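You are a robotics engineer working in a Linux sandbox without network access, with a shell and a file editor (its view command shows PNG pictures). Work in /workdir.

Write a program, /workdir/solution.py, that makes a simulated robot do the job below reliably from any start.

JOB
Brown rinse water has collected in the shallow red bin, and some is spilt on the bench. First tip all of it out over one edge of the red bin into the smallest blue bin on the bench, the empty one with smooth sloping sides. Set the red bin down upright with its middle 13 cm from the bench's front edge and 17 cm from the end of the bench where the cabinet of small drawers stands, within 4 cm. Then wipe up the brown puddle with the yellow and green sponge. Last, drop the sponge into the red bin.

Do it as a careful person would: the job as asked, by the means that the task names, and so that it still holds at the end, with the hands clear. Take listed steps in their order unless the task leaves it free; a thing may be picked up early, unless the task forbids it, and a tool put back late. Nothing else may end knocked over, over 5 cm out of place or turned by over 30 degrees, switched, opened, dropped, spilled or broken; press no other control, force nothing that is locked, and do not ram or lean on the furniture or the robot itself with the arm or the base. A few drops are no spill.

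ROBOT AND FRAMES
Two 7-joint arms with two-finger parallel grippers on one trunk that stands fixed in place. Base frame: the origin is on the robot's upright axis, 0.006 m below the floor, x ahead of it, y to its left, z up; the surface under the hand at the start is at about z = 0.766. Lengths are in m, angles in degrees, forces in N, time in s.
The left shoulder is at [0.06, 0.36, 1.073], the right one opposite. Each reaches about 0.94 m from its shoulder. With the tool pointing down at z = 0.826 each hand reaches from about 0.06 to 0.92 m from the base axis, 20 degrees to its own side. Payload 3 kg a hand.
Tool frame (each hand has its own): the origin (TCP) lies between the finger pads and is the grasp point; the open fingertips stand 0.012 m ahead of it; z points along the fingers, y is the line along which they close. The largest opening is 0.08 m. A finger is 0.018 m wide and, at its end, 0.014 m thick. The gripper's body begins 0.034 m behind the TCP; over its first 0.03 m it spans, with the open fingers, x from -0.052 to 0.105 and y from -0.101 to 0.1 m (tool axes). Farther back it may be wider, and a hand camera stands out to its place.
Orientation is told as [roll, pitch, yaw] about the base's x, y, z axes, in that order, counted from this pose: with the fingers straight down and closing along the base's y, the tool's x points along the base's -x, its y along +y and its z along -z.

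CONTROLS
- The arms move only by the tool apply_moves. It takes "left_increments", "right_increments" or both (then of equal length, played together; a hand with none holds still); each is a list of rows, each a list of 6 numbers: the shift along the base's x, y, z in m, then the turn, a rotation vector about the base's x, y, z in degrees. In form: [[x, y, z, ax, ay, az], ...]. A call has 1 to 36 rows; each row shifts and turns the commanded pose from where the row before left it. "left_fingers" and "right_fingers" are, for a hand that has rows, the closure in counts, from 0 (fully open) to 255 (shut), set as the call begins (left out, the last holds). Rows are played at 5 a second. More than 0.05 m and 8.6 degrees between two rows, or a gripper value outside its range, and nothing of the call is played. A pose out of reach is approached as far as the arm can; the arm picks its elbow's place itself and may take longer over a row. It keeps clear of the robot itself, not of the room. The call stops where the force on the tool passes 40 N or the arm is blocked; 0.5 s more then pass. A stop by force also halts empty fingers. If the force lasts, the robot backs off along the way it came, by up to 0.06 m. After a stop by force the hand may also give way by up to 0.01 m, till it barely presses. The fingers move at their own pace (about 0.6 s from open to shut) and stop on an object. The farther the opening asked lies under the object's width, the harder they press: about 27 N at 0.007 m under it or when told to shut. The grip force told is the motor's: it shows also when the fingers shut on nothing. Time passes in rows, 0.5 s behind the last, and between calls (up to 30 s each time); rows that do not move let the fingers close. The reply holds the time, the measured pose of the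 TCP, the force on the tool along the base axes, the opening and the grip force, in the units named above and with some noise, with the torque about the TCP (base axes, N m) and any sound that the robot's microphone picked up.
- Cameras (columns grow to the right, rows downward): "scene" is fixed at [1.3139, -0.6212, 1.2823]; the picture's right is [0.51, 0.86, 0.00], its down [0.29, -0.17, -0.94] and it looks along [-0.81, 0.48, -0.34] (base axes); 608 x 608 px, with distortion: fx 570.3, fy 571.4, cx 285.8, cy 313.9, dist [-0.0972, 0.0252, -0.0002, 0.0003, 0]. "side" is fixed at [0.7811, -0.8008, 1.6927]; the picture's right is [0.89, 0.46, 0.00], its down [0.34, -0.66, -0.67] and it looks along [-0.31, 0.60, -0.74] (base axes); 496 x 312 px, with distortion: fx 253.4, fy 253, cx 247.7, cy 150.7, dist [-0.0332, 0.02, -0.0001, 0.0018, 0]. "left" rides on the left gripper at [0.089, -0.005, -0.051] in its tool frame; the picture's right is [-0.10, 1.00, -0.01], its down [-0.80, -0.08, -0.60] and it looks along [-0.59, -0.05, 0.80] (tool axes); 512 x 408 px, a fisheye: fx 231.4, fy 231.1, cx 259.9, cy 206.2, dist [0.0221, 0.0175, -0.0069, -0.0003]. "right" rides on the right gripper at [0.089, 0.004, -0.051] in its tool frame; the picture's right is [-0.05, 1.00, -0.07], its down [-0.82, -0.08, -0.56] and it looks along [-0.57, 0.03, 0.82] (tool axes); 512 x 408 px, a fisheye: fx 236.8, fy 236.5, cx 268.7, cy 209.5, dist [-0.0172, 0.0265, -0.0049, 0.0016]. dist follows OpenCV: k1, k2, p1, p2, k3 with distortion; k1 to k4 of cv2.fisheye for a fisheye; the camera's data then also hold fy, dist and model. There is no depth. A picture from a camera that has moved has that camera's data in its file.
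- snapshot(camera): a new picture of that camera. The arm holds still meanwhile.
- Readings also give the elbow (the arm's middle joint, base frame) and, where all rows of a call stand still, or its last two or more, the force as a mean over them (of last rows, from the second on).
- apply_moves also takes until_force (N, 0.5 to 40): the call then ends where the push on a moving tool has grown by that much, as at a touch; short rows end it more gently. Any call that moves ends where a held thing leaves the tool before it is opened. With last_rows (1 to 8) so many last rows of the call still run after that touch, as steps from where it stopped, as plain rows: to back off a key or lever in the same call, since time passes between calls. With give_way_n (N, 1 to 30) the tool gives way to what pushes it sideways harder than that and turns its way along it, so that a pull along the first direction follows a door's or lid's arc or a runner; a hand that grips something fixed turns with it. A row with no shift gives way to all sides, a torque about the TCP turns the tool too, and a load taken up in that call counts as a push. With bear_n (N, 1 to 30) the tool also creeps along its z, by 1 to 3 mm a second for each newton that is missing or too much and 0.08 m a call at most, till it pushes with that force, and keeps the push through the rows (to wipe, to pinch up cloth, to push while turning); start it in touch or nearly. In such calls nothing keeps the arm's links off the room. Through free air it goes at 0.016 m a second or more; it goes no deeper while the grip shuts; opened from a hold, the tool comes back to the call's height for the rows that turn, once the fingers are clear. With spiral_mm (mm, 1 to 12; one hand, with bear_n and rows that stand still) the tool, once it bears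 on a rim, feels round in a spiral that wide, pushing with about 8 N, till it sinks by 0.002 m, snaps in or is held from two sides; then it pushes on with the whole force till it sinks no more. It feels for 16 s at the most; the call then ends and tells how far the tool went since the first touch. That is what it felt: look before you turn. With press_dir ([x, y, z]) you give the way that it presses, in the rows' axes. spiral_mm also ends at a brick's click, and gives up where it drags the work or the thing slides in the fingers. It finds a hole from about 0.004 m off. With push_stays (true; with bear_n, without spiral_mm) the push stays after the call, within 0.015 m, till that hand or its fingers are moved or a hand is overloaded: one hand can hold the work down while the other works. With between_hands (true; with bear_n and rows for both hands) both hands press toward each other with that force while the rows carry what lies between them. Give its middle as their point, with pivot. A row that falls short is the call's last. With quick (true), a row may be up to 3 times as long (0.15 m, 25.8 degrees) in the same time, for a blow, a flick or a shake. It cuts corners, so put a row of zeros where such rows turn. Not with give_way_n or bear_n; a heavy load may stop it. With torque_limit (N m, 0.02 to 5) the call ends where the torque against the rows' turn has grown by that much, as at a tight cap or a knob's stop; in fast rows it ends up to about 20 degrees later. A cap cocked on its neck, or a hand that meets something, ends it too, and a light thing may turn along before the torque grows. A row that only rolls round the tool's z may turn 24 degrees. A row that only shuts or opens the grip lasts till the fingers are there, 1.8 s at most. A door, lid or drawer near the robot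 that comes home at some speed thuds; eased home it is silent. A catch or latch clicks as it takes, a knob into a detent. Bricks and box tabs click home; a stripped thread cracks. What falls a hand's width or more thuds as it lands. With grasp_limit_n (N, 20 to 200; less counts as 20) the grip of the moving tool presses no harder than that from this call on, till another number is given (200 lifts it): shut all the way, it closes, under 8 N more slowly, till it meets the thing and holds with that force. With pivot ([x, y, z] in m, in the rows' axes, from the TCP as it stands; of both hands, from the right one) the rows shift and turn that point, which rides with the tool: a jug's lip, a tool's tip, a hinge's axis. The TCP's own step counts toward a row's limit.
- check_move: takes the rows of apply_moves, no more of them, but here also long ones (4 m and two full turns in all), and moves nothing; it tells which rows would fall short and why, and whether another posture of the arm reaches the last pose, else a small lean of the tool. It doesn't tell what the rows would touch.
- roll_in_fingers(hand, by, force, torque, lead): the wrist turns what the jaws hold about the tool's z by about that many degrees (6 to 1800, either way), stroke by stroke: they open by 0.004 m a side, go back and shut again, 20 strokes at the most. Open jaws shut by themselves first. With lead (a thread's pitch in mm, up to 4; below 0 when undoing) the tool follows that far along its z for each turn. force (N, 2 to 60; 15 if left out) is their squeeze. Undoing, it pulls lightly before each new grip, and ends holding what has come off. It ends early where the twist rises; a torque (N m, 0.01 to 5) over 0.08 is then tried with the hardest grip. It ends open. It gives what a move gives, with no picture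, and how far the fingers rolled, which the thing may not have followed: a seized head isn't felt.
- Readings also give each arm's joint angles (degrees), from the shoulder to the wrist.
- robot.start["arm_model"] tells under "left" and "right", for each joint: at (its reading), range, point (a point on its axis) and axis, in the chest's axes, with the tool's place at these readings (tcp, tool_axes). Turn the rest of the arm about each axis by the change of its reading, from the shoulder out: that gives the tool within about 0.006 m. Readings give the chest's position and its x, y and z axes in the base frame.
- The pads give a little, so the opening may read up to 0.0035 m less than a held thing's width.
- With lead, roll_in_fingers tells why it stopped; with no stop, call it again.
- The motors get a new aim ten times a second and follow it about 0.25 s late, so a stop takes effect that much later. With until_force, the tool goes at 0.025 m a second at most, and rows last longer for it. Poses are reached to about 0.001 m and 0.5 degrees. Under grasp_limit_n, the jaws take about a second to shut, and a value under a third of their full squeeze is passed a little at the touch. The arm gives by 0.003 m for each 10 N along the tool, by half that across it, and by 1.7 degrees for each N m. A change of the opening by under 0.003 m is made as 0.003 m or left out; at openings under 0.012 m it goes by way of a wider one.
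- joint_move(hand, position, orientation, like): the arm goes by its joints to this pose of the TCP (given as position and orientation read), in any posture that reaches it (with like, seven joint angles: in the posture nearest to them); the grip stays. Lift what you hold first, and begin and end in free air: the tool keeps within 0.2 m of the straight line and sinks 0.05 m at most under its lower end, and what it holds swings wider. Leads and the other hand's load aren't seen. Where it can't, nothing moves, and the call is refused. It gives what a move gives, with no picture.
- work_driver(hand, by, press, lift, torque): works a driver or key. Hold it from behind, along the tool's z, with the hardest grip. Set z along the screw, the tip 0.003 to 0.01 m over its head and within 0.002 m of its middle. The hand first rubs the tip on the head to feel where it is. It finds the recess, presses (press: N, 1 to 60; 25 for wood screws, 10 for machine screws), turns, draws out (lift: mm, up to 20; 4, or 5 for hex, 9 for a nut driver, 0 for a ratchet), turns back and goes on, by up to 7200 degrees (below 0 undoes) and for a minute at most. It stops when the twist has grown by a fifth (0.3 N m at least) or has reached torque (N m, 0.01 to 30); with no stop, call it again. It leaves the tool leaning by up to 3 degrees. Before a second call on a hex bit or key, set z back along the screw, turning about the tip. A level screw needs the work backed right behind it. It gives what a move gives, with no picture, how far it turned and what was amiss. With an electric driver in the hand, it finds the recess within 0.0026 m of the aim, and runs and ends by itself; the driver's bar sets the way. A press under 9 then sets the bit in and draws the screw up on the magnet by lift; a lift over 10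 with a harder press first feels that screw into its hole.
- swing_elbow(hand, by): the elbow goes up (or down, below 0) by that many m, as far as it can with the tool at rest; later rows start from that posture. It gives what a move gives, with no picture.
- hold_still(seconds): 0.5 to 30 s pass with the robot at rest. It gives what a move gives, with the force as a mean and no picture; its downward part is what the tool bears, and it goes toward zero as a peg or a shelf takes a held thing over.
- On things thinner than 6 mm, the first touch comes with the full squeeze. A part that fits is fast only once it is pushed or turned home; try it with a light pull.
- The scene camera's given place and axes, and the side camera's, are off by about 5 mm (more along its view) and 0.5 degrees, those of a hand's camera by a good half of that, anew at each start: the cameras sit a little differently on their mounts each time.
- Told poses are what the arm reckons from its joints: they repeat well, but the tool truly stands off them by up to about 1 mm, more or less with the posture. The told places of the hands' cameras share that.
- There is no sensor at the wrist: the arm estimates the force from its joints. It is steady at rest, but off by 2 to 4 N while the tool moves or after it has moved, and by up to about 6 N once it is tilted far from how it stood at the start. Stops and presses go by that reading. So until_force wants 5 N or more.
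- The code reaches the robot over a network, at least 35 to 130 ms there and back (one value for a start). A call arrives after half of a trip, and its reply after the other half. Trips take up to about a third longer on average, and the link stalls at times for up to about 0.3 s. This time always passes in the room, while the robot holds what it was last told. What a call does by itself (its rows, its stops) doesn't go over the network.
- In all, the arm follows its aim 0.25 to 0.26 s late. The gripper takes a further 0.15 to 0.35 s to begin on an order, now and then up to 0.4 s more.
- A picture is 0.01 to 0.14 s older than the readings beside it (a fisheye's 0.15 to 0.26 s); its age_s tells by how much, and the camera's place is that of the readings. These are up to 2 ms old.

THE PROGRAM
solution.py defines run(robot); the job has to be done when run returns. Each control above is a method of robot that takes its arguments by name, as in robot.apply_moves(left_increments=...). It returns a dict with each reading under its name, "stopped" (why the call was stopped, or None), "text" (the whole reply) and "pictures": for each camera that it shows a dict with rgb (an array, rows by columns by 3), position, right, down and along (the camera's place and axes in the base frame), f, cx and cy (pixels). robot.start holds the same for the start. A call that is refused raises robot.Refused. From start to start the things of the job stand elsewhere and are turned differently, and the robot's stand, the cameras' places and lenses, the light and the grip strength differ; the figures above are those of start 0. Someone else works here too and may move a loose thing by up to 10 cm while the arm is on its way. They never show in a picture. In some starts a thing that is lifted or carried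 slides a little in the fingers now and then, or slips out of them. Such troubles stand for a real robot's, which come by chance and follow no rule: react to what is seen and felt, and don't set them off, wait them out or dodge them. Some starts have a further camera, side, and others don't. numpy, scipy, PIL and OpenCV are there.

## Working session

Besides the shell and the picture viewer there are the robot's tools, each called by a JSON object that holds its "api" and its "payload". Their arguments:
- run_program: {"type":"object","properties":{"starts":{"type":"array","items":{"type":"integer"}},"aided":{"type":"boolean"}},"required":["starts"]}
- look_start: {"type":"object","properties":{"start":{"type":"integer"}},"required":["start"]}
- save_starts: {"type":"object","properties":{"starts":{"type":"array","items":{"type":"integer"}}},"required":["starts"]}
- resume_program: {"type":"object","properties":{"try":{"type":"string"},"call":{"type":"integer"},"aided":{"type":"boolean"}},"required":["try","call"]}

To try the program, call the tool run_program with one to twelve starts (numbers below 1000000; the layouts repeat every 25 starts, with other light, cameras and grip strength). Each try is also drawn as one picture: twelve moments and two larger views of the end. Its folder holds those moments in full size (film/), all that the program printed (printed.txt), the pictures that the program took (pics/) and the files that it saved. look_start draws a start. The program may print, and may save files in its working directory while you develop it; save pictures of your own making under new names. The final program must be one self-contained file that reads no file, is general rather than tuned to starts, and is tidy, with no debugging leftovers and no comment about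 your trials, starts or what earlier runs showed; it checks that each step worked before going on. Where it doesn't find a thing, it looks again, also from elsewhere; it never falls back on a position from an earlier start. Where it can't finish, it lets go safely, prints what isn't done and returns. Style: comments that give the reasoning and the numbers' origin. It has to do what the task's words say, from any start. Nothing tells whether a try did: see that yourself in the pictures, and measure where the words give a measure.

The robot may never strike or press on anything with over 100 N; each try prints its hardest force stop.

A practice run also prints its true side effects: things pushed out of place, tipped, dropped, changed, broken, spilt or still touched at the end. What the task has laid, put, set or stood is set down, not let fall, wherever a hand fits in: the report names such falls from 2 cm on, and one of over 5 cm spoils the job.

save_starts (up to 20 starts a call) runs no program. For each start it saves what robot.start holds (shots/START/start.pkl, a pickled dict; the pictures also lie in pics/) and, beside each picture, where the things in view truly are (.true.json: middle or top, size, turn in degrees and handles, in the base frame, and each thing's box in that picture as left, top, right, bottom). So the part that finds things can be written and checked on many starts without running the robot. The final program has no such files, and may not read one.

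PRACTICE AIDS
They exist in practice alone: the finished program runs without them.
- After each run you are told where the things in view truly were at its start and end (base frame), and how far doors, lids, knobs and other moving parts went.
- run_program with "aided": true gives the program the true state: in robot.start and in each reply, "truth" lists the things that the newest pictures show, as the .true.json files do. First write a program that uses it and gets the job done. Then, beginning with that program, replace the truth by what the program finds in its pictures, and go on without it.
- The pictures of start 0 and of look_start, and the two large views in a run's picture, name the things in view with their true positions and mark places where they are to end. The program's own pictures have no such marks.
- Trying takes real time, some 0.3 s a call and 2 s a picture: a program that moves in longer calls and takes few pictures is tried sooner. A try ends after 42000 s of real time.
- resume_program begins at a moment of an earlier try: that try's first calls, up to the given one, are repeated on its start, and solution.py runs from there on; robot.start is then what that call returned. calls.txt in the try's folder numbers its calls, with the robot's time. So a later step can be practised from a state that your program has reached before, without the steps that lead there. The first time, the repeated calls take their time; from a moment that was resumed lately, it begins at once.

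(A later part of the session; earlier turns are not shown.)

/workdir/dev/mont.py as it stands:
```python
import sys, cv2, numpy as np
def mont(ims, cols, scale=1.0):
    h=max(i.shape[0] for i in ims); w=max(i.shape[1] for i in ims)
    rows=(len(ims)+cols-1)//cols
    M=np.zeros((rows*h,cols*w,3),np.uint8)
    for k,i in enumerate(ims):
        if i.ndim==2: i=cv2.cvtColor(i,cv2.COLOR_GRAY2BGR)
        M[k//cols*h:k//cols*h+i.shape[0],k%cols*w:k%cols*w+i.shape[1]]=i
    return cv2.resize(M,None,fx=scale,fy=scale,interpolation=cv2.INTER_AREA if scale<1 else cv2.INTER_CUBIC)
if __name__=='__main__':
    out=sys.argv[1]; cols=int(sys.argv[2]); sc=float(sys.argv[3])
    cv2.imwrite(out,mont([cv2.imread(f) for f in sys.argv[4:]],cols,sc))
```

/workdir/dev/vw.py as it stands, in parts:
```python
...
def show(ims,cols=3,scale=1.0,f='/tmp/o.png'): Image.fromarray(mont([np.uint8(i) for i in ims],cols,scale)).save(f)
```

```bash
cd /workdir && wc dev/p2.py && sed -n 1,420p dev/p2.py
```

```text
  578  3282 29864 dev/p2.py


# -------------------------------------------------------------------------------------- moving

ROW_TIME, ROWS_PER_CALL = 0.2, 36
ROW_SHIFT, ROW_TURN = 0.048, 8.4  # just under the most that a row may ask
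TOUCH = 7.0  # the force reading is off by up to 4 N in motion


class Arm:
    def __init__(self, robot, side):
        self.robot, self.side = robot, side
        self._read(robot.start)

    def _read(self, reply):
        spin = Rotation.from_euler("xyz", reply[f"{self.side}_orientation"], degrees=True).as_matrix()
        self.pose = Pose(np.array(reply[f"{self.side}_position"], float), spin @ FINGERS_DOWN)
        self.opening = reply[f"{self.side}_width"]
        self.squeeze = reply[f"{self.side}_finger_force"]
        return reply

    def look(self):
        return View(self.robot.snapshot(camera=self.side)["pictures"][self.side], self.pose, self.opening)

    def wait(self, seconds):
        self._read(self.robot.hold_still(seconds=seconds))

    def _play(self, rows, **options):
        """Play the rows; return why they were stopped, or None."""
        for part in np.array_split(np.array(rows), -(-len(rows) // ROWS_PER_CALL)):
            reply = self._read(self.robot.apply_moves(**{f"{self.side}_increments": part.tolist()}, **options))
            if reply["stopped"]:
                return reply["stopped"]
        return None

    def _rows(self, poses, speed, spin, eased):
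        rows, last = [], self.pose
        shift, swing = min(speed * ROW_TIME, ROW_SHIFT), min(spin * ROW_TIME, ROW_TURN)
        for pose in poses:
            leg = last.step_to(pose)
            count = max(np.linalg.norm(leg[:3]) / shift, np.linalg.norm(leg[3:]) / swing, 1e-6)
            if eased:  # half a cosine, whose middle is pi / 2 times as fast as its mean
                count = min(int(np.ceil(count * np.pi / 2)), ROWS_PER_CALL)  # a second call would jerk
                done = (1 - np.cos(np.linspace(0, np.pi, count + 1))) / 2
            else:
                done = np.linspace(0, 1, int(np.ceil(count)) + 1)
            rows.extend(np.diff(done)[:, None] * leg)
            last = pose
        return rows

    def move(self, *poses, speed=0.22, spin=40.0, eased=False, exact=True, **options):
        """Go through the poses on straight lines, at no more than speed m/s and spin degrees/s."""
        stopped = self._play(self._rows(poses, speed, spin, eased), **options)
        if stopped:
            raise Setback(f"the {self.side} hand {stopped}")
        short = self.pose.step_to(poses[-1])
        if exact and (np.linalg.norm(short[:3]) > 0.015 or np.linalg.norm(short[3:]) > 5):
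            raise Setback(f"the {self.side} hand did not get to {poses[-1].at.round(3)}")

    def feel(self, pose, speed=0.025):
        """Go toward the pose, but only until something is touched; return whether that happened."""
        return bool(self._play(self._rows([pose], speed, 10.0, False), until_force=TOUCH))

    def grip(self, opening, settle=0.0, **options):
        counts = int(round(255 * (1 - opening / FULL_OPENING)))
        rows = np.zeros((1 + round(settle / ROW_TIME), 6))
        self._play(rows, **{f"{self.side}_fingers": counts}, **options)

    def reaches(self, *poses):
        rows = [a.step_to(b).tolist() for a, b in zip((self.pose,) + poses, poses)]
        return "fall short" not in self.robot.check_move(**{f"{self.side}_increments": rows})["text"]

    def travel(self, pose, over, **options):
        """Go to the pose without coming below the height over on the way across. A wide turn is split,
        so that it goes by way of yaw 0: the wrist cannot go round the other way."""
        way = [self.pose.at_height(max(over, self.pose.at[2])), pose.at_height(max(over, pose.at[2])), pose]
        if abs(self.pose.yaw - pose.yaw) > 150:
            way.insert(1, hand_down((way[0].at + way[1].at) / 2, (self.pose.yaw + pose.yaw) / 2))
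        self.move(*way, **options)


# ------------------------------------------------------------------------------------- the job

TRIES = 4
# The bench's height is told as about 0.766 and varies by 0.01; it is felt for over three times that.
ROUGH_BENCH_Z, BENCH_Z_RANGE = 0.766, 0.03
LEFT_ASIDE = (-0.1, 0.3, 0.42)  # from the red bin: it shows from there, and the right hand has room

# The red bin is pinched in the middle of the long wall that faces the robot: nothing stands on that
# side, and the load's lever is only half the bin's width. The wall is 3 mm thick and its middle
# 0.0635 from the bin's. 0.025 under the rim the pads clear the lip and the palm keeps 9 mm off it.
RED_WALL = 0.003
RED_GRIP = hand_down([-0.0635, 0, RED_HEIGHT - 0.025], yaw=-90)
RED_SPOUT = np.array([0, 0.145, RED_HEIGHT])  # the middle of the short edge that the water leaves by
RED_CARRY = BLUE_HEIGHT + 0.045  # its foot above the bench
SCALE_MARGIN = 0.012  # of the 0.04 allowed, toward the front: the scale stands right behind the place

# Tipping over the short edge keeps the stream (0.12 wide) well within the blue bin's mouth (0.2).
# Rows: tilt, the spout's place along the blue bin, its height above the bench. The spout sinks to
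# the rim's level as soon as the tilt allows, for a short fall. Upright walls drain past 90 degrees.
TIPPING = np.array([[0, 0.03, RED_CARRY + RED_HEIGHT],
                    [45, -0.03, BLUE_HEIGHT + 0.03],
                    [65, -0.03, BLUE_HEIGHT + 0.005],
                    [106, -0.03, BLUE_HEIGHT + 0.005]])

# The sponge is pinched across its width, with the fingertips above the ring gauges' 0.014 and so
# well clear of the bench in wiping. Squashed to this opening it pushes back with about 6 N.
SPONGE_GRIP_HEIGHT, SPONGE_OPENING = FINGERTIP + 0.016, 0.036
WIPE_PRESS = 0.005  # the foam gives about 1 mm for each newton
HAND_ROOM = 0.008  # the least gap between the hand and a bin


class Job:
    def __init__(self, robot):
        self.troubles = (Setback, robot.Refused)
        self.left, self.right = Arm(robot, "left"), Arm(robot, "right")
        self.bench = self.red_bin = self.blue_bin = self.sponge = None  # where they were last seen
        self.sponge_top = "green"
        self.sponge_in_hand = self.puddle = None

    @property
    def bench_z(self):
        return ROUGH_BENCH_Z if self.bench is None else self.bench.at[2]

    @property
    def above_all(self):
        """A height of the TCP at which the fingers, even with the sponge, pass over the crates."""
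        return self.bench_z + CRATE_HEIGHT + 0.05

    def look_from(self, arm, pose):
        arm.travel(pose, self.above_all, exact=False)
        return arm.look()

    # ---- finding things

    def survey(self):
        """Find the bench's edges by sight and its height by touch: a camera that sits a few millimetres
        off along the tool would misjudge the height by as much, and with it every grip."""
        views = []
        for arm, x, y in ((self.left, 0.6, 0.55), (self.right, 0.6, -0.42),
                          (self.left, 0.5, 0.62), (self.right, 0.5, -0.55),
                          (self.left, 0.56, 0.35), (self.right, 0.6, -0.15)):
            views.append(self.look_from(arm, hand_down([x, y, self.bench_z + 0.35], pitch=25)))
            rough = find_bench(views, self.bench_z) if arm is self.right else None
            spot = rough and find_bare_spot(views[-1], rough)
            if spot is not None:
                break
        else:
            raise Setback("the bench's edges, or a bare spot on it, are not to be seen")
        probe = hand_down(spot + Z * FINGERTIP)
        self.right.grip(0.02)
        self.right.travel(probe.shifted(Z * 2 * BENCH_Z_RANGE), self.above_all)
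        touched = self.right.feel(probe.shifted(Z * -BENCH_Z_RANGE), speed=0.015)
        height = self.right.pose.at[2] - FINGERTIP
        self.right.move(self.right.pose.at_height(self.above_all), right_fingers=0)
        if not touched or height > ROUGH_BENCH_Z + BENCH_Z_RANGE / 2:
            raise Setback("the fingers did not come down on the bench")
        self.bench = find_bench(views, height) or rough.at_height(height)
        sponge = sight_sponge(views[-1], self.bench, "green")
        if sponge:  # else its foam might be taken for the puddle
            self.note_puddle(find_brown(views[-1], self.bench, sponge[1].pose, faintest=0.4))

    def note_puddle(self, patches):
        """The largest brown patch is the puddle, unless it is a mere drop."""
        if patches and np.ptp(patches[0], axis=0).max() > 0.025:
            self.puddle = patches[0]

    def find_red_bin(self):
        """Look for the red bin from above; return its sighting."""
        places = [self.bench.to_base([x, y, 0]) for x, y in ((0.1, -0.2), (0.1, -0.4), (0.2, -0.1), (0, -0.2))]
        if self.red_bin is not None:
            places.insert(0, self.red_bin.at)
        for place in places:
            view = self.look_from(self.left, hand_down(place + Z * 0.3, pitch=28))
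            found = sight(view, view.red, RED_BIN, self.bench_z)
            if found:
                self.red_bin = found[1].pose
                return found[0]
        raise Setback("the red bin is not to be seen standing upright on the bench")

    def find_blue_bin(self):
        """Look for the small blue bin from above the bench's front strip; return the view of it."""
        places = [self.bench.to_base([x, y, 0]) for x, y in ((0.13, -0.66), (0.13, -0.82), (0.2, -0.56), (0.1, -1))]
        if self.blue_bin is not None:
            places.insert(0, self.blue_bin.at - Y * 0.05)
        for place in places:
            view = self.look_from(self.right, hand_down(place + Z * 0.42, pitch=20))
            found = find_blue_bin(view, self.bench)
            if found:
                self.blue_bin = found
                return view
        raise Setback("the small blue bin is not to be seen")

    def find_sponge(self):
        """Look for the sponge from above the bench's front strip; return its sighting."""
        beside = self.bench.to_local(self.blue_bin.at)[1]
        places = [self.bench.to_base([0.2, beside - gap, 0]) for gap in (0.42, 0.3, 0.6, 0.75)]
        if self.sponge is not None:
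            places.insert(0, self.sponge.at + X * 0.02)
        for place in places:
            view = self.look_from(self.right, hand_down(place + Z * 0.26, pitch=20))
            for top in SPONGE_TOPS:
                found = sight_sponge(view, self.bench, top)
                if found:
                    self.sponge, self.sponge_top = found[1].pose, top
                    return found[0]
        raise Setback("the sponge is not to be seen lying on the bench")

    # ---- the red bin

    def holds_red_bin(self):
        return RED_WALL / 2 < self.left.opening < 3 * RED_WALL and self.left.squeeze > 10

    def aim_at_red_bin(self):
        """Bring the open fingers over the red bin's wall, by three views from ever nearer. If they
        disagree, the bin has been moved meanwhile."""
        for _ in range(TRIES):
            sightings = [self.find_red_bin()]
            view = self.look_from(self.left, self.red_bin @ hand_down([0, 0.05, RED_HEIGHT + 0.18], -90))
            found = sight(view, view.red, RED_BIN, self.bench_z)
            if not found or apart(found[1].pose, self.red_bin) > 0.02:
                continue
            sightings.append(found[0])
            fit = fit_shape(RED_BIN, sightings, found[1].pose)
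            self.left.grip(0.03)
            self.left.move((fit.pose @ RED_GRIP).at_height(self.bench_z + RED_HEIGHT + FINGERTIP + 0.015))
            close = red_outline(self.left.look())
            if close:
                fit = fit_shape(RED_BIN, sightings + [close], fit.pose.at_height(self.bench_z))
                if fit.share > 0.7:
                    return fit
        raise Setback("the views of the red bin do not agree")

    def centre_wall(self):
        """Fingers that shut on a wall 2 mm off their middle jerk the bin, and drops fly. So one finger first
        creeps up to the wall and draws it along a little. The wall's place is then known exactly."""
        self.left.grip(0.011)
        across, gap = self.red_bin.axes[:, 0], (self.left.opening - RED_WALL) / 2
        self.left.move(self.left.pose.shifted(-across * (gap + 0.004)), speed=0.008, eased=True)
        middle = self.left.pose.shifted(across * gap)
        for _ in range(2):  # on turning back, the arm stays a millimetre short
            self.left.move(middle, speed=0.008)

    def take_red_bin(self):
        fit = self.aim_at_red_bin()
        self.red_bin = fit.pose.at_height(self.bench_z)
        if self.left.feel(self.red_bin @ RED_GRIP):
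            raise Setback("the fingers met something on the way to the red bin's wall")
        if not fit.agrees(RED_BIN, red_outline(self.left.look())):
            raise Setback("the red bin's wall is not between the fingers")
        self.centre_wall()
        self.left.grip(0.0, grasp_limit_n=60)  # above their full squeeze; a limit makes them shut slowly
        if not self.holds_red_bin():
            raise Setback("the fingers did not get the red bin's wall")
        self.carry(self.red_bin.shifted(Z * RED_CARRY), speed=0.08)

    def carry(self, *poses, speed=0.12, spin=15.0, eased=True):
        """Move the held red bin through these poses of its own."""
        self.left.move(*(pose @ RED_GRIP for pose in poses), speed=speed, spin=spin, eased=eased)
        if not self.holds_red_bin():
            raise Setback("the red bin has left the fingers")

    def tipped(self, tilt):
        """The red bin's pose over the blue bin at this tilt."""
        along, height = (np.interp(tilt, TIPPING[:, 0], TIPPING[:, column]) for column in (1, 2))
        axes = self.blue_bin.axes @ turn(X, -tilt)
        spout = self.blue_bin.at_height(self.bench_z).to_base([0, along, height])
        return Pose(spout - axes @ RED_SPOUT, axes)

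    @property
    def held_red_bin(self):
        return self.left.pose @ RED_GRIP.inverse()

    def tip(self, to, rate):
        now = self.held_red_bin.tilt
        tilts = np.linspace(now, to, int(abs(to - now) / (rate * ROW_TIME)) + 2)[1:]
        self.carry(*map(self.tipped, tilts), speed=0.2, spin=40.0, eased=False)

    def empty_red_bin(self):
        if not self.holds_red_bin():
            self.take_red_bin()
        self.find_blue_bin()
        # From here the right hand still sees the blue bin, clear of the red one's rising end.
        watch = self.blue_bin.at + self.bench.axes @ [-0.14, -0.45, 0.45]
        self.right.move(Pose(watch, turn(X, 30) @ FINGERS_DOWN))
        self.carry(self.tipped(0))
        if not shows_blue_corner(self.right.look(), self.blue_bin):
            raise Setback("the blue bin is not under the red one")
        self.tip(45, rate=12.0)
        self.tip(TIPPING[-1, 0], rate=6.0)  # slowly, so that the water runs and does not gush
        self.left.wait(3.0)  # the last of it drips off
        self.tip(0, rate=25.0)
        self.carry(self.red_place.shifted(Z * RED_CARRY), speed=0.22, spin=25.0)
        view = self.find_blue_bin()
        if not shows_water_in(view, self.blue_bin):
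            raise Setback("no water shows in the blue bin")

    def set_down(self, place):
        """Stand the held red bin on the bench and let go of it. The last 0.035 go by touch, which also
        allows for a bin that has sagged in the fingers."""
        self.carry(place.shifted(Z * RED_CARRY))
        self.carry(place.shifted(Z * 0.035), speed=0.15)
        touched = self.left.feel((place @ RED_GRIP).shifted(Z * -0.012), speed=0.015)
        if not touched or self.held_red_bin.at[2] > place.at[2] + 0.03:
            raise Setback("the red bin did not come down on the bench")
        self.red_bin = place
        self.left.grip(0.03)
        self.left.move(self.left.pose.at_height(self.above_all), speed=0.12)

    @property
    def red_place(self):
        return self.bench @ upright([FROM_FRONT - SCALE_MARGIN, -FROM_END, 0])

    def red_bin_is_placed(self):
        """Measure it; 0.015 of the tolerance is kept for the errors of measuring."""
        self.find_red_bin()
        return apart(self.red_bin, self.bench @ upright([FROM_FRONT, -FROM_END, 0])) < PLACE_TOLERANCE - 0.015

    def place_red_bin(self):
        if not self.holds_red_bin():
            if self.red_bin_is_placed():
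                return
            self.take_red_bin()
        self.set_down(self.red_place)
        if not self.red_bin_is_placed():
            raise Setback("the red bin stands off its place")

    # ---- the sponge

    def holds_sponge(self):
        return (self.sponge_in_hand is not None and self.right.squeeze > 2
                and abs(self.right.opening - SPONGE_OPENING) < 0.012)

    def sponge_grip(self, sponge, clutter):
        """The best grip across the sponge. Where a bin is in the way, the hand goes askew or off the
        middle, by as much as the open fingers and the foam allow."""
        options = []
        for yaw in sponge.yaw + np.array([-90, 90]):
            for skew in range(-15, 16, 5):
                for shift in np.arange(-0.015, 0.016, 0.005):
                    if -95 < yaw + skew < 165:  # the wrist's range here
                        grip = hand_down(sponge.to_base([0, shift, 0]), yaw + skew)
                        grip = grip.at_height(self.bench_z + SPONGE_GRIP_HEIGHT)
                        tight = max(0.0, 3 - clutter.room_for_hand(grip) / HAND_ROOM)
                        cost = (skew / 15) ** 2 + (shift / 0.015) ** 2 + tight ** 2 + abs(yaw - 90) / 900
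                        options.append((cost, grip))
        return min(options, key=lambda option: option[0])[1]

    def drag_sponge_clear(self, clutter):
        """For a sponge that lies too near a bin to be gripped: press the fingertips into it, with the hand
        turned as it has room, and draw it toward the front, where the bench is free."""
        presses = [hand_down(self.sponge.to_base([x, y, SPONGE_HEIGHT + FINGERTIP - 0.012]), yaw)
                   for yaw in range(-90, 151, 10) for x in (0, -0.012, 0.012) for y in (0, -0.015, 0.015)]
        press = max(presses, key=clutter.room_for_hand)
        pulls = [self.bench.axes @ turn(Z, way) @ X * 0.06 for way in range(90, 271, 30)]
        pulls = [pull for pull in pulls if self.bench.to_local(self.sponge.at + pull)[0] > 0.06
                 and clutter.room_for_hand(press.shifted(pull)) > HAND_ROOM]
        if not pulls or clutter.room_for_hand(press) < HAND_ROOM / 2:
            raise Setback("there is no room for the hand at the sponge")
        pull = max(pulls, key=lambda by: clutter.room_for_hand(self.sponge_grip(self.sponge.shifted(by), clutter)))
        self.right.grip(0.015)
        self.right.travel(press.shifted(Z * 0.03), self.above_all)
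        self.right.feel(press)
        self.right.move(self.right.pose.shifted(pull), speed=0.04)
        self.right.move(self.right.pose.at_height(self.above_all))
        self.sponge = self.sponge.shifted(pull)

    def aim_at_sponge(self):
        """Bring the open fingers over the sponge, by three views as for the red bin; return the grip."""
        for _ in range(TRIES):
            if self.right.opening < FULL_OPENING - 0.005:
                self.right.grip(FULL_OPENING)
            first = self.find_sponge()
            top, shape = self.sponge_top, SPONGE_TOPS[self.sponge_top]
            clutter = Clutter(first.view, self.bench, self.blue_bin)
            grip = self.sponge_grip(self.sponge, clutter)
            if clutter.room_for_hand(grip) < HAND_ROOM:
                self.drag_sponge_clear(clutter)
                continue
            found = sight_sponge(self.look_from(self.right, grip.shifted(Z * 0.13)), self.bench, top)
            if not found or apart(found[1].pose, self.sponge) > 0.018:
                continue
            fit = fit_shape(shape, [first, found[0]], found[1].pose)
            grip = grip.shifted((fit.pose.at - self.sponge.at) * [1, 1, 0])
            self.sponge = fit.pose.at_height(self.bench_z)
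            self.right.move(grip.at_height(self.bench_z + SPONGE_HEIGHT + FINGERTIP + 0.012), speed=0.08)
            if fit.agrees(shape, sponge_outline(self.right.look(), self.bench, top)):
                return grip
        raise Setback("the views of the sponge do not agree")

    def take_sponge(self):
        self.sponge_in_hand = None
        grip = self.aim_at_sponge()
        if self.right.feel(grip):
            if self.right.pose.at[2] > grip.at[2] + 0.004:
                raise Setback("the fingers met something on the way to the sponge")
            self.right.move(self.right.pose.shifted(Z * 0.003))  # off the top of a ring gauge
        self.right.grip(SPONGE_OPENING, settle=0.6)  # on foam the fingers overshoot and come back
        self.sponge_in_hand = self.right.pose.inverse() @ self.sponge
        if not self.holds_sponge():
            raise Setback("the fingers did not get the sponge")
        self.bring_sponge(self.right.pose.shifted(Z * 0.03), speed=0.08)

    def bring_sponge(self, *poses, **options):
        self.right.move(*poses, **options)
        if not self.holds_sponge():
            raise Setback("the sponge has left the fingers")

    def look_for_brown(self, place, faintest):
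        """A view of this place on the bench, past the end of the held sponge, and the brown in it."""
        pose = self.bench @ hand_down([place[0], place[1] + 0.055, CRATE_HEIGHT + 0.05], 90)
        view = self.look_from(self.right, pose)
        if not self.holds_sponge():
            raise Setback("the sponge has left the fingers")
        return view, find_brown(view, self.bench, view.tool @ self.sponge_in_hand, faintest)

    def look_at_puddle(self):
        """A view of the puddle's place, and even faint brown that lies or has been pushed about there."""
        middle = self.puddle.mean(0)
        view, patches = self.look_for_brown(middle, faintest=0.25)
```

```bash
cd /workdir && sed -n 420,600p dev/p2.py; cat dev/dbg.py dev/dry.py dev/exp1.py dev/vw.py dev/summ.py dev/resid.py
```

```text
        view, patches = self.look_for_brown(middle, faintest=0.25)
        return view, [patch for patch in patches if np.linalg.norm(patch.mean(0) - middle) < 0.08]

    def wipe_over(self, wet, clutter, press):
        """Strokes square to the front edge, with the sponge broadside on. The hand then shows its narrow
        side to the blue bin, and the fingers' flats push the sponge along."""
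        (near, right, _), (far, left, _) = wet.min(0), wet.max(0)
        half_width, half_length = SPONGE[-1, 1:3]

        def tool(x, y, z):
            pose = self.bench @ hand_down([x, y, z], 90)
            return pose.shifted(-pose.axes @ self.sponge_in_hand.at)

        # A lane through the middle, then two or more whose outer sides overlap the water's by 0.02.
        spread = max((left - right) / 2 + 0.02 - half_length, 0.008)
        lanes = (left + right) / 2 + np.r_[0, np.linspace(-spread, spread, 2 + int(spread / 0.025))]
        # The sponge is set down behind the water, as far as there is room, and stays on the bench.
        start, end = far + half_width + 0.012, max(near - 0.005, half_width + 0.01)
        heel = grid(np.linspace(0.5, 1, 3) * half_width, np.linspace(-1, 1, 15) * (half_length + spread))
        while start > far - half_width / 2 and (
                clutter.room_on_bench(self.bench.to_base(heel + [start, lanes[0], 0])) < 0.006
                or clutter.room_for_hand(tool(start, lanes[1], 0)) < HAND_ROOM):
            start -= 0.004
        for index in range(len(lanes)):
            while min(clutter.room_for_hand(tool(x, lanes[index], 0)) for x in np.linspace(start, end, 4)) < HAND_ROOM:
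                lanes[index] -= 0.002
                if lanes[index] < right - half_length:
                    raise Setback("there is no room for the hand at the puddle")
        self.bring_sponge(tool(start, lanes[0], 0).at_height(self.right.pose.at[2]))
        self.bring_sponge(tool(start, lanes[0], 0.015), speed=0.15)
        self.bring_sponge(tool(start, lanes[0], -press), speed=0.025)
        back = min(start, far + 0.015)
        self.bring_sponge(*(tool(x, y, -press) for y in lanes for x in (back, end, back)), speed=0.06)
        self.bring_sponge(self.right.pose.shifted(Z * 0.03), speed=0.06)

    def wipe(self):
        if not self.holds_sponge():
            self.take_sponge()
        beside = self.bench.to_local(self.blue_bin.at)[1]
        for gap in (0.24, 0.4, 0.56, 0.72):
            if self.puddle is None:
                self.note_puddle(self.look_for_brown([0.12, beside - gap], faintest=0.4)[1])
        if self.puddle is None:
            raise Setback("the puddle is not to be seen")
        view, wet = self.look_at_puddle()
        wet.append(self.puddle)
        for count in range(TRIES):
            self.wipe_over(np.concatenate(wet), Clutter(view, self.bench, self.blue_bin), WIPE_PRESS + 0.001 * count)
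            view, wet = self.look_at_puddle()
            if not wet:
                return
        raise Setback("brown water still shows on the bench")

    def drop_pose(self):
        """Where to let go: with the hand 0.01 above the rim. The red bin stands at the edge of the right
        arm's reach, so the sponge goes in toward its near end, with the hand leaning as little as will do."""
        for lean, along in ((0, 0.06), (12, 0.07), (22, 0.07), (32, 0.07), (42, 0.07), (52, 0.08)):
            target = self.red_bin.to_base([0, -along, 0])
            outward = (target - RIGHT_SHOULDER) * [1, 1, 0]
            outward /= np.linalg.norm(outward)
            axes = turn(np.cross(outward, Z), lean) @ hand_down(target, self.red_bin.yaw + 90).axes
            lowest = (np.r_[HAND_OUTLINE, OPEN_FINGERTIPS] @ axes[2]).min()
            pose = Pose(target - axes @ self.sponge_in_hand.to_base(Z * SPONGE_HEIGHT / 2), axes)
            pose = pose.at_height(self.bench_z + RED_HEIGHT + 0.01 - lowest)
            spare = pose.shifted(outward * 0.012)
            if self.right.reaches(spare.at_height(self.above_all), spare):
                break
        return pose

    def sponge_is_in_red_bin(self):
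        """Whether 10 of the sponge's 60 square centimetres show in the red bin's mouth."""
        view = self.find_red_bin().view
        cell = 0.004
        mouth = grid(np.arange(-0.056, 0.057, cell), np.arange(-0.136, 0.137, cell), RED_HEIGHT)
        sponge = sponge_mask(view, self.bench, "green") | sponge_mask(view, self.bench, "yellow")
        return sample(sponge, view.pixels(self.red_bin.to_base(mouth))).sum() * cell ** 2 > 10e-4

    def withdraw_right_hand(self):
        """Back to its own side, which leaves the air above the red bin to the left hand."""
        rest = self.bench @ hand_down([0.15, self.puddle[:, 1].mean(), 0], 90)
        self.right.travel(rest.at_height(self.above_all), self.above_all)

    def drop_sponge(self):
        self.withdraw_right_hand()
        self.place_red_bin()
        if not self.holds_sponge():
            if self.sponge_is_in_red_bin():
                return
            self.take_sponge()
            self.withdraw_right_hand()
        self.left.move(Pose(self.red_bin.at + LEFT_ASIDE, turn(X, -25) @ FINGERS_DOWN), exact=False)
        pose = self.drop_pose()
        self.bring_sponge(pose.at_height(self.above_all), eased=True)
        if not shows_red_bin_at(self.left.look(), self.red_bin):
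            raise Setback("the red bin is not under the sponge")
        self.bring_sponge(pose, speed=0.08)
        self.right.grip(FULL_OPENING)
        self.withdraw_right_hand()
        if not self.sponge_is_in_red_bin():
            raise Setback("the sponge is not in the red bin")

    # ---- recovering

    def make_safe(self):
        """After a setback: the hands up in free air, and a held red bin level over where it stood."""
        if self.holds_red_bin():
            if self.held_red_bin.tilt > 10:
                self.tip(0, rate=15.0)
            self.carry(self.held_red_bin.at_height(self.bench_z + RED_CARRY))
            self.carry(self.red_bin.shifted(Z * RED_CARRY))
        elif self.left.opening < 0.02:
            self.left.grip(0.03)
        for arm in (self.left, self.right):
            if arm.pose.at[2] < self.above_all - 0.01:
                arm.move(arm.pose.at_height(self.above_all), speed=0.1, exact=False)

    def let_go(self):
        """On giving up: what the hands hold goes back to where it was taken from."""
        self.make_safe()
        if self.holds_red_bin():
            self.set_down(self.red_bin)
        if self.holds_sponge():
            grip = self.sponge @ self.sponge_in_hand.inverse()
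            self.right.travel(grip.shifted(Z * 0.03), self.above_all)
            self.right.feel(grip)
            self.right.grip(FULL_OPENING)
            self.right.move(grip.at_height(self.above_all))

    def attempt(self, step, name):
        """Each step begins by looking how things stand, so it can simply be tried again."""
        for count in range(TRIES):
            try:
                if count:
                    self.make_safe()
                step()
                return True
            except self.troubles as trouble:
                print(f"Trying to {name}: {trouble}.")
        return False


def run(robot):
    job = Job(robot)
    steps = [(job.survey, "find the bench"),
             (job.empty_red_bin, "tip the water into the blue bin"),
             (job.place_red_bin, "set the red bin down at its place"),
             (job.wipe, "wipe up the puddle"),
             (job.drop_sponge, "drop the sponge into the red bin"),
             (job.place_red_bin, "see that the red bin is still at its place")]
    while steps and job.attempt(*steps[0]):
        steps.pop(0)
    if not steps:
        print("The job is done.")
        return
    try:
        job.let_go()
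    except job.troubles as trouble:
        print(f"Trying to let go: {trouble}.")
    print(f"Not done: {'; '.join(name for _, name in steps)}.")


# ---- development logging (not part of the final program)
import pickle as _pk, time as _tm, traceback as _tb, sys as _sys
_real_run = run
_LOG = open('log.txt', 'w'); _VIEWS = []; _T = {}
def _log(*a): print(*a, file=_LOG, flush=True)
def _ps(p): return None if p is None else f"{p.at.round(4).tolist()} yaw {p.yaw:.1f} tilt {p.tilt:.1f}"
class _Proxy:
    def __init__(s, r): s.r = r; s.start = r.start; s.Refused = r.Refused; s.n = 0
    def __getattr__(s, name):
        def call(**kw):
            _t0 = _tm.time(); rep = getattr(s.r, name)(**kw); s.n += 1; s.took = _tm.time() - _t0
            h = kw.get('camera') or kw.get('hand') or ('right' if 'right_increments' in kw else 'left')
            who = '>'.join(f.name.replace('_red_bin','').replace('_sponge','S') for f in _tb.extract_stack()[:-1] if f.name in vars(Job) and f.name not in ('attempt','empty_and_place_red_bin','look_from','carry','bring_sponge'))
            if name == 'check_move': _log(s.n, who, 'check', rep['text'][:120]); return rep
            if name == 'snapshot': _log(s.n, who, 'snap', h, 'view', len(_VIEWS))
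            else:
                extra = {k: v for k, v in rep.items() if k not in s.start and not any(w in k for w in ('allow', 'mean', 'truth', 'stopped'))}
                _log(s.n, f"t={rep['time_s']} ({s.took:.0f})", who, h[0], rep[h+'_position'], rep[h+'_orientation'], 'F', rep[h+'_wrist_force'], 'w', rep[h+'_width'], 'g', rep[h+'_finger_force'], 'q', [round(q) for q in rep[h+'_joint angles']], 'STOP '+rep['stopped'][:150] if rep['stopped'] else '', 'EXTRA %s' % extra if extra else '')
            if name == 'snapshot':
                for t in rep.get('truth') or []:
                    if t['name'] in ('red reject bin', 'small blue parts bin', 'sponge'):
                        v = (t['centre'], t.get('yaw'), t.get('tilt'))
                        if _T.get(t['name']) != v: _log('      TRUE', t['name'], *v)
                        _T[t['name']] = v
                s.truth = rep.get('truth'); s.pic = rep['pictures']
            return rep
        return call
def _wrap(name, fmt):
    f = globals()[name]
    def g(*a, **k):
        r = f(*a, **k); _log('   ', name, None if r is None else fmt(r)); return r
    globals()[name] = g
_wrap('fit_shape', lambda r: f"{_ps(r.pose)} share {r.share:.2f}")
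_wrap('find_bench', _ps); _wrap('find_blue_bin', lambda r: (_ps(r), globals().get('SCORES')))
_wrap('find_brown', lambda r: [(len(p), p.min(0)[:2].round(3).tolist(), p.max(0)[:2].round(3).tolist()) for p in r])
_look = Arm.look
def _look2(self):
    v = _look(self); _VIEWS.append((self.robot.n, self.robot.pic[self.side], self.side, (self.pose.at, self.pose.axes), self.opening, self.robot.truth)); return v
Arm.look = _look2
def run(robot):
    t0 = _tm.time()
    try: _real_run(_Proxy(robot))
    finally:
        _pk.dump(_VIEWS, open('views.pkl', 'wb')); _log('real', round(_tm.time() - t0))

Job.tip = lambda *a, **k: None

def _real_run(robot):
    job = Job(robot)
    job.survey(); print('z', round(job.bench_z, 4), 'puddle', None if job.puddle is None else len(job.puddle))
    out = []
    for k in range(3):
        job.take_red_bin()
        job.left.wait(1.0); out.append(round(robot.took, 1))
        if robot.took > 12: print('WOKEN', out); return
        job.set_down(job.red_bin if k < 2 else job.red_place)
    print(out, job.red_bin_is_placed())
    job.find_blue_bin()
    first = job.find_sponge(); a = job.sponge
    try:
        job.drag_sponge_clear(Clutter(first.view, job.bench, job.blue_bin)); b = job.sponge
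        job.find_sponge(); print('drag', (b.at - a.at).round(3), (job.sponge.at - a.at).round(3), round(job.sponge.yaw - a.yaw))
    except Setback as e: print(e)
    job.attempt(job.wipe, 'wipe')
    grip = job.right.grip
    class Stop(Exception): pass
    def g(o, **k):
        if o == FULL_OPENING: raise Stop
        grip(o, **k)
    job.right.grip = g
    try: job.attempt(job.drop_sponge, 'drop')
    except Stop: print('at drop')
    job.right.grip = grip
    job.let_go()
import pickle, sys, numpy as np, cv2
sys.path.insert(0,'/workdir/dev')
exec(open('/workdir/dev/p1.py').read()); exec(open('/workdir/dev/p2.py').read())
from mont import mont
from PIL import Image
def load(run):
    D=pickle.load(open(f'/workdir/runs/{run}/views.pkl','rb'))
    return D
def mk(d):
    v=View(d[1],Pose(*d[3]),d[4]); v.raw=np.asarray(d[1]['rgb']).copy(); v.truth=d[5]; return v
def tr(v,name):
    return next((t for t in v.truth or [] if t['name']==name),None)
def dots(im,px,c=(255,255,0)):
    for p in np.asarray(px).reshape(-1,2):
        if abs(p).max()<2000: cv2.circle(im,(int(round(p[0])),int(round(p[1]))),1,c,-1)
def ring(shape,pose):
    pts=[]
    for h,a,b,r in shape[[0,-1]]:
        t=np.linspace(-1,1,25)
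        for s in(-1,1): pts+= [[s*a,u*b,h] for u in t]+[[u*a,s*b,h] for u in t]
    return pose.to_base(np.array(pts))
def show(ims,cols=3,scale=1.0,f='/tmp/o.png'): Image.fromarray(mont([np.uint8(i) for i in ims],cols,scale)).save(f)
exec(open('/workdir/dev/vw.py').read())
import glob,os,re
for path in sorted(glob.glob('/workdir/runs/%s*'%sys.argv[1])):
    run=os.path.basename(path); D=load(run); out=[]; seen={}
    for i,d in enumerate(D):
        tool=Pose(*d[3])
        for t in d[5] or []:
            if t['name']=='sponge' and d[2]=='right' and d[4]<.05: out.append('S'+str((tool.to_local(t['centre'])*1000).round().astype(int).tolist()))
            elif t['name'] in ('sponge','red reject bin','small blue parts bin') and t['centre'][2]<.85:
                p=seen.get(t['name']); seen[t['name']]=np.array(t['centre'])
                if p is not None and abs(p-t['centre']).max()>.004: out.append(f"{t['name'][:3]}@{i}")
            if t['name']=='red reject bin' and t['centre'][2]>.85: out.append(f"tilt{t['tilt']}")
    t=next(t for d in D for t in d[5] or [] if t['name']=='packing bench front'); B=upright(t['top'],t['yaw']+90)@upright([-.13,.975,0])
    print(run,' '.join(out),'place',(B.to_local(seen['red reject bin'])[:2]*100).round(1))
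exec(open('/workdir/dev/vw.py').read())
import glob,os
ims=[]
for path in sorted(sum((glob.glob('/workdir/runs/%s*'%a) for a in sys.argv[1:]),[])):
    run=os.path.basename(path); D=load(run)
    line=[l for l in open(path+'/log.txt') if 'find_bench [' in l][-1]; B=upright(eval(line[line.index('['):line.index(']')+1]),float(line.split('yaw')[1].split()[0]))
    V=[mk(d) for d in D if d[2]=='right' and .02<d[4]<.05 and d[3][0][1]<-.1]
    if not V: continue
    P=find_brown(V[0],B,None,.4); P=min(P,key=lambda p:p[:,1].mean()); m=P.mean(0)
    inner=m+(P-m)*.7; outer=m+(P-m)/np.linalg.norm(P-m+1e-9,axis=1,keepdims=True)*.05; outer=outer[outer[:,1]<m[1]+.03]
    out=[]
    for v in V:
        f=lambda pts: np.log(np.median(sample(v.rgb,v.pixels(B.to_base(pts))[None]),axis=(0,1)))
        d=f(inner)-f(outer); out.append(f"L{d[1]:+.3f} brown {d[0]-d[2]:+.3f} |")
        pl=sample(v.rgb,v.pixels(B.to_base(grid(np.arange(-.08,.08,.001),np.arange(-.08,.08,.001))+m)))
        ims.append(np.clip(128+(pl-np.median(pl,axis=(0,1)))*3,0,255))
    print(run,*out)
show(ims,10)
```

```bash
cd /workdir && ls runs/012_start84 && head -70 runs/012_start84/log.txt | cut -c1-260; cat runs/012_start84/printed.txt | head -30
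```

```text
calls.txt
film
film.png
log.txt
pics
printed.txt
solution.py
views.pkl
1 t=2.7 (2) survey l [0.5998, 0.55, 1.116] [0.0, 24.8, -0.2] F [-0.2, 0.1, 1.4] w 0.0799 g 0.1 q [-8, 19, -11, 84, -4, 101, -19]  
2 survey snap left view 0
      TRUE red reject bin [0.563, 0.344, 0.804] 110.0 0
      TRUE small blue parts bin [0.581, -0.071, 0.832] -90.0 0
      TRUE sponge [0.594, -0.538, 0.783] None None
3 t=5.0 (2) survey r [0.6001, -0.4198, 1.1156] [-0.1, 25.1, -0.1] F [1.0, 2.4, -0.6] w 0.0799 g 0.2 q [-3, 14, -3, 90, -2, 100, -6]  
4 survey snap right view 1
    find_bench [0.4933, 0.5517, 0.766] yaw -3.4 tilt 0.0
5 t=6.7 (1) survey r [0.6001, -0.4198, 1.1157] [-0.1, 25.0, -0.1] F [1.0, 2.4, -0.8] w 0.0204 g 0.1 q [-3, 14, -3, 90, -2, 100, -6]  
6 t=9.1 (2) survey r [0.5508, -0.434, 0.8379] [0.2, 0.2, 0.0] F [-1.2, 2.8, 1.8] w 0.0204 g 0.0 q [-5, 16, -4, 138, 3, 26, -10]  
7 t=14.2 (4) survey r [0.5505, -0.4337, 0.779] [-0.2, -0.1, 0.1] F [-0.9, 2.0, 1.0] w 0.0204 g 0.0 q [-5, 25, -3, 137, 3, 18, -11] STOP stopped in row 22 (right hand): the force on the tool changed by as much as was asked; the commanded pose now lies on the ro
8 t=15.8 (2) survey r [0.5501, -0.4333, 0.9861] [-0.2, -0.4, 0.1] F [-1.3, 0.4, 0.1] w 0.0797 g 0.0 q [-4, -3, -5, 135, -1, 47, -8]  
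    find_bench [0.4933, 0.5516, 0.767] yaw -3.3 tilt 0.0
    fit_shape [0.5906, -0.5391, 0.767] yaw 75.1 tilt 0.0 share 1.00
    find_brown [(685, [0.048, -0.938], [0.104, -0.868])]
9 t=17.9 (2) take>aim_at>find l [0.5808, 0.3461, 1.0667] [0.1, 28.1, 0.0] F [-0.4, 0.3, 0.9] w 0.0799 g 0.1 q [4, 14, -3, 99, 1, 96, 1]  
10 take>aim_at>find snap left view 2
    fit_shape [0.564, 0.3442, 0.7667] yaw 19.7 tilt 0.0 share 1.00
11 t=21.0 (2) take>aim_at l [0.5468, 0.3911, 1.0214] [0.1, 0.0, -70.4] F [-0.8, 0.7, -1.0] w 0.0799 g 0.0 q [1, -7, -4, 134, -1, 52, -74]  
12 take>aim_at snap left view 3
    fit_shape [0.5625, 0.3423, 0.7669] yaw 19.6 tilt 0.0 share 1.00
    fit_shape [0.562, 0.3448, 0.7667] yaw 19.6 tilt 0.0 share 1.00
13 t=22.7 (1) take>aim_at l [0.547, 0.3907, 1.0217] [0.1, 0.1, -70.3] F [-0.7, 0.7, -1.0] w 0.0298 g 0.2 q [1, -7, -4, 134, -1, 52, -73]  
14 t=24.1 (1) take>aim_at l [0.5021, 0.3241, 0.8697] [-0.2, -0.1, -70.2] F [-0.9, 0.0, -0.2] w 0.0298 g 0.0 q [5, 5, 0, 148, 0, 27, -66]  
15 take>aim_at snap left view 4
    fit_shape [0.5621, 0.3444, 0.7669] yaw 20.0 tilt 0.0 share 1.00
16 t=27.0 (2) take l [0.5029, 0.3227, 0.8163] [-0.3, -0.1, -70.3] F [0.2, -0.7, 0.4] w 0.0298 g 0.0 q [5, 14, 0, 148, 0, 19, -66]  
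17 take snap left view 5
18 t=28.4 (1) take>centre_wall l [0.5029, 0.3228, 0.8164] [-0.3, -0.1, -70.3] F [0.0, -0.6, 0.3] w 0.0108 g 0.1 q [5, 14, 0, 148, 0, 19, -66]  
19 t=30.6 (2) take>centre_wall l [0.4951, 0.3201, 0.8166] [-0.3, -0.1, -70.3] F [0.7, 0.3, -0.1] w 0.0108 g 0.2 q [5, 13, 0, 149, 0, 18, -65]  
20 t=31.8 (1) take>centre_wall l [0.4984, 0.3209, 0.8167] [-0.3, -0.1, -70.3] F [0.1, -0.5, 0.2] w 0.0108 g 0.1 q [5, 13, 0, 148, 0, 19, -66]  
21 t=32.6 (1) take>centre_wall l [0.4993, 0.3215, 0.8165] [-0.3, -0.1, -70.3] F [0.0, -0.2, 0.6] w 0.0108 g 0.1 q [5, 13, 0, 148, 0, 19, -66]  
22 t=33.8 (2) take l [0.4992, 0.3215, 0.8165] [0.0, -0.1, -70.3] F [-0.8, -0.2, 0.2] w 0.0029 g 43.9 q [5, 13, 0, 148, 0, 18, -66]  
23 t=38.0 (57) take l [0.5018, 0.323, 0.9913] [-0.2, 0.2, -69.8] F [-0.8, 0.3, -3.5] w 0.0029 g 43.7 q [5, -11, 0, 144, 0, 48, -65]  
24 t=39.6 (58)  l [0.5019, 0.323, 0.9912] [-0.1, 0.2, -69.8] F [-0.9, 0.4, -3.5] w 0.0029 g 43.9 q [5, -11, 0, 144, 0, 47, -65]  
real 149
z 0.767 puddle 685
WOKEN [58.0]
```

```bash
cd /workdir && grep -v "fit_shape" runs/012_start85/log.txt | tail -30 | cut -c1-330; cat runs/012_start85/printed.txt | tail -20; cat runs/012_start85/calls.txt | tail -5; ls runs/012_start84/film; cat runs/012_start84/calls.txt | tail -4
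```

```text
1 t=2.5 (2) survey l [0.6001, 0.5499, 1.1158] [0.1, 24.8, 0.0] F [-0.2, 0.2, 0.1] w 0.0799 g 0.1 q [-9, 19, -9, 84, -5, 101, -18]  
2 survey snap left view 0
      TRUE red reject bin [0.593, 0.371, 0.789] 96.0 0
      TRUE small blue parts bin [0.601, 0.008, 0.817] -79.0 0
      TRUE sponge [0.713, -0.406, 0.768] None None
3 t=5.2 (2) survey r [0.5997, -0.4201, 1.1157] [0.0, 25.0, 0.2] F [-0.5, -0.9, 0.0] w 0.0799 g 0.1 q [2, 14, -9, 90, -1, 100, -7]  
4 survey snap right view 1
    find_bench [0.428, 0.614, 0.766] yaw 5.1 tilt 0.0
5 t=7.2 (2) survey r [0.5998, -0.4199, 1.1156] [0.0, 25.0, 0.2] F [-0.4, -0.9, -0.1] w 0.0201 g 0.1 q [2, 14, -9, 90, -1, 100, -7]  
6 t=9.6 (2) survey r [0.5751, -0.4168, 0.8385] [0.1, -0.2, -0.4] F [0.0, -2.2, 1.3] w 0.0201 g 0.0 q [1, 19, -7, 134, 5, 28, -10]  
7 t=15.7 (5) survey r [0.5751, -0.417, 0.7642] [0.1, -0.1, 0.1] F [0.0, -0.5, 0.3] w 0.0201 g 0.2 q [-1, 30, -5, 132, 7, 19, -12] STOP stopped in row 27 (right hand): the force on the tool changed by as much as was asked; the commanded pose now lies on the row's line, as far along as  
8 t=17.5 (2) survey r [0.5744, -0.4172, 0.9866] [0.0, 0.3, 0.1] F [0.7, -1.7, -0.7] w 0.0799 g 0.0 q [2, 1, -8, 130, 0, 49, -7]  
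    find_bench [0.4241, 0.6149, 0.7522] yaw 5.2 tilt 0.0
    find_brown [(672, [0.052, -0.94], [0.104, -0.87])]
9 t=19.4 (2) take>aim_at>find l [0.5416, 0.4246, 1.0523] [0.1, 27.9, 0.2] F [0.8, -0.4, -0.7] w 0.0799 g 0.0 q [-2, 8, -4, 109, -3, 91, -6]  
10 take>aim_at>find snap left view 2
11 t=22.8 (2) take>aim_at l [0.5855, 0.4211, 1.0071] [0.2, 0.4, -83.6] F [0.7, -0.9, 0.6] w 0.0799 g 0.0 q [-4, 1, -2, 127, 0, 51, -90]  
12 take>aim_at snap left view 3
13 t=24.4 (1) take>aim_at l [0.5855, 0.4214, 1.0069] [0.0, 0.2, -83.6] F [1.5, -0.6, -0.1] w 0.0296 g 0.0 q [-4, 1, -2, 127, 0, 52, -90]  
14 t=25.8 (1) take>aim_at l [0.5293, 0.3638, 0.8548] [0.1, 0.2, -83.6] F [0.5, -0.6, 0.0] w 0.0296 g 0.0 q [-1, 10, 1, 144, -1, 26, -83]  
15 take>aim_at snap left view 4
16 t=28.7 (3) take l [0.5302, 0.3633, 0.8016] [-0.4, -0.2, -83.6] F [-0.1, 0.1, -1.4] w 0.0296 g 0.2 q [-2, 19, 1, 142, 0, 19, -84]  
17 take snap left view 5
18 t=30.1 (1) take>centre_wall l [0.5302, 0.3632, 0.8017] [-0.4, -0.2, -83.6] F [0.0, 0.1, -1.4] w 0.0105 g 0.1 q [-2, 19, 1, 142, 0, 19, -84]  
19 t=32.3 (2) take>centre_wall l [0.5224, 0.3627, 0.8014] [-0.3, -0.2, -83.6] F [1.7, 0.3, 0.0] w 0.0109 g 0.5 q [-2, 18, 1, 144, 0, 19, -84]  
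20 t=33.5 (1) take>centre_wall l [0.5256, 0.3634, 0.8016] [-0.4, -0.2, -83.6] F [0.3, 0.6, -0.2] w 0.0105 g 0.0 q [-2, 18, 1, 143, -1, 19, -84]  
21 t=34.3 (1) take>centre_wall l [0.5267, 0.3625, 0.8016] [-0.3, -0.2, -83.6] F [0.3, 0.2, -0.4] w 0.0105 g 0.0 q [-2, 18, 1, 143, -1, 19, -84]  
22 t=35.5 (2) take l [0.5264, 0.3626, 0.8014] [0.0, -0.5, -83.7] F [1.0, 0.1, 0.5] w 0.0031 g 23.8 q [-2, 18, 2, 143, 0, 18, -84]  
23 t=37.9 (23) take l [0.5273, 0.3637, 0.8956] [0.2, -0.2, -83.6] F [-0.1, 1.1, -1.2] w 0.0 g 19.0 q [-2, 4, 2, 144, 0, 32, -84] STOP stopped in row 10 (left hand): the held thing left the tool; the commanded pose is now the measured one 
real 59
Traceback (most recent call last):
  File "solution.py", line 1150, in run
    try: _real_run(_Proxy(robot))
         ~~~~~~~~~^^^^^^^^^^^^^^^
  File "solution.py", line 1159, in _real_run
    job.take_red_bin()
    ~~~~~~~~~~~~~~~~^^
  File "solution.py", line 783, in take_red_bin
    self.carry(self.red_bin.shifted(Z * RED_CARRY), speed=0.08)
    ~~~~~~~~~~^^^^^^^^^^^^^^^^^^^^^^^^^^^^^^^^^^^^^^^^^^^^^^^^^
  File "solution.py", line 787, in carry
    self.left.move(*(pose @ RED_GRIP for pose in poses), speed=speed, spin=spin, eased=eased)
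    ~~~~~~~~~~~~~~^^^^^^^^^^^^^^^^^^^^^^^^^^^^^^^^^^^^^^^^^^^^^^^^^^^^^^^^^^^^^^^^^^^^^^^^^^^
  File "solution.py", line 583, in move
    raise Setback(f"the {self.side} hand {stopped}")
<run_path>.Setback: the left hand stopped in row 10 (left hand): the held thing left the tool; the commanded pose is now the measured one
19 32.3 s apply_moves
20 33.5 s apply_moves
21 34.3 s apply_moves
22 35.5 s apply_moves
23 37.9 s apply_moves
00_0s.png
01_5s.png
02_5s.png
03_14s.png
04_21s.png
05_21s.png
06_27s.png
07_27s.png
08_33s.png
09_38s.png
10_38s.png
11_40s.png
21 32.6 s apply_moves
22 33.8 s apply_moves
23 38.0 s apply_moves
24 39.6 s hold_still
```

View /workdir/runs/012_start84/film.png

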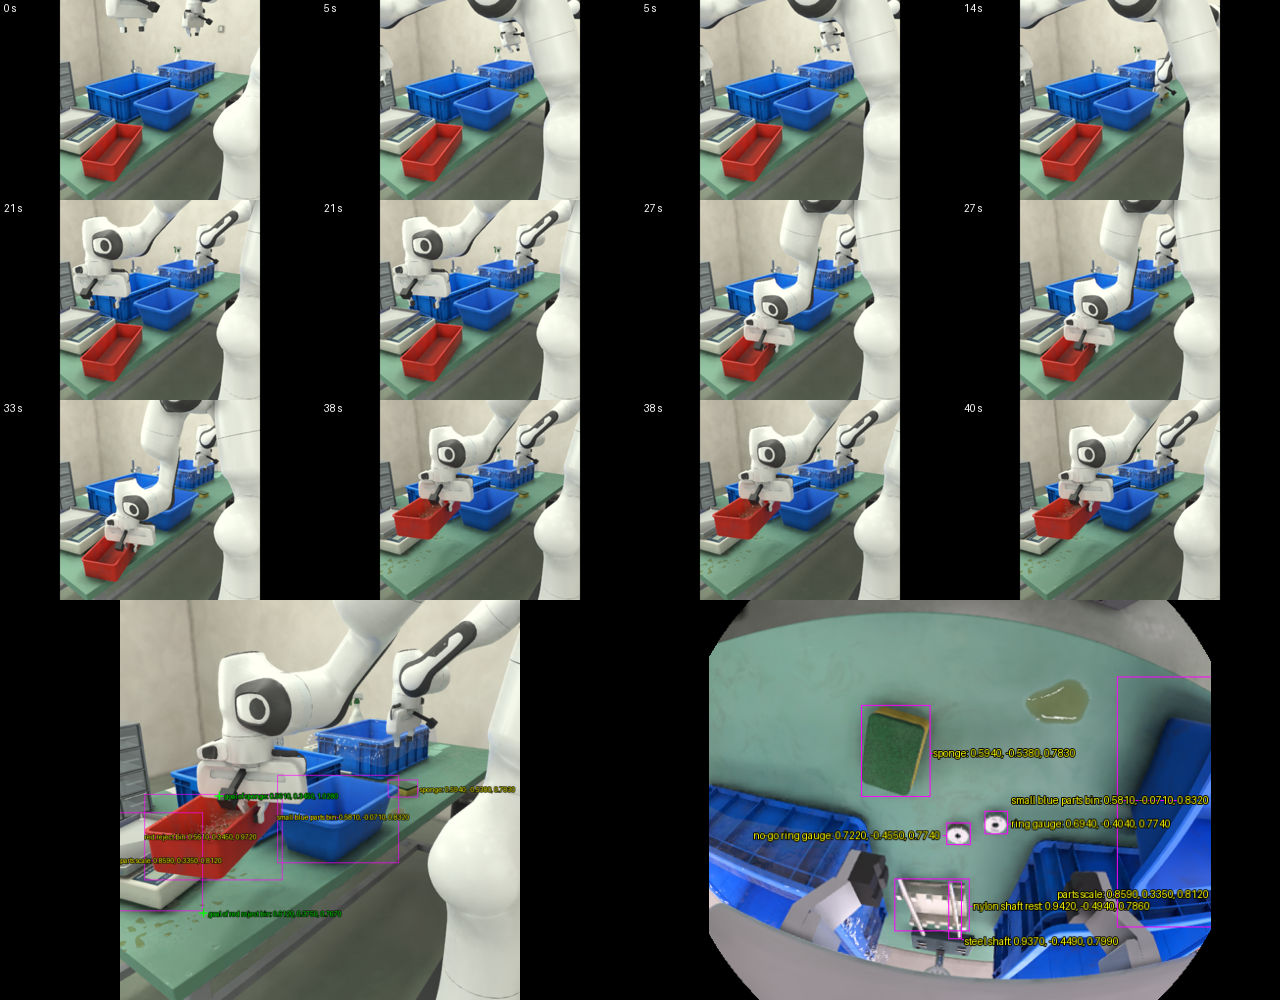

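```bash
cd /workdir && python3 -c "
exec(open('dev/vw.py').read())
import glob
fs=sorted(glob.glob('runs/012_start84/film/*'))[-4:]+sorted(glob.glob('runs/012_start85/film/*'))[-3:]
print(fs)
ims=[np.array(Image.open(f).convert('RGB')) for f in fs]
print([i.shape for i in ims])
show([ims[0],ims[1],ims[3],ims[4],ims[6]],3)
"
```

```text
['runs/012_start84/film/08_33s.png', 'runs/012_start84/film/09_38s.png', 'runs/012_start84/film/10_38s.png', 'runs/012_start84/film/11_40s.png', 'runs/012_start85/film/09_34s.png', 'runs/012_start85/film/10_34s.png', 'runs/012_start85/film/11_38s.png']
[(400, 640, 3), (400, 640, 3), (400, 640, 3), (400, 640, 3), (400, 640, 3), (400, 640, 3), (400, 640, 3)]
```

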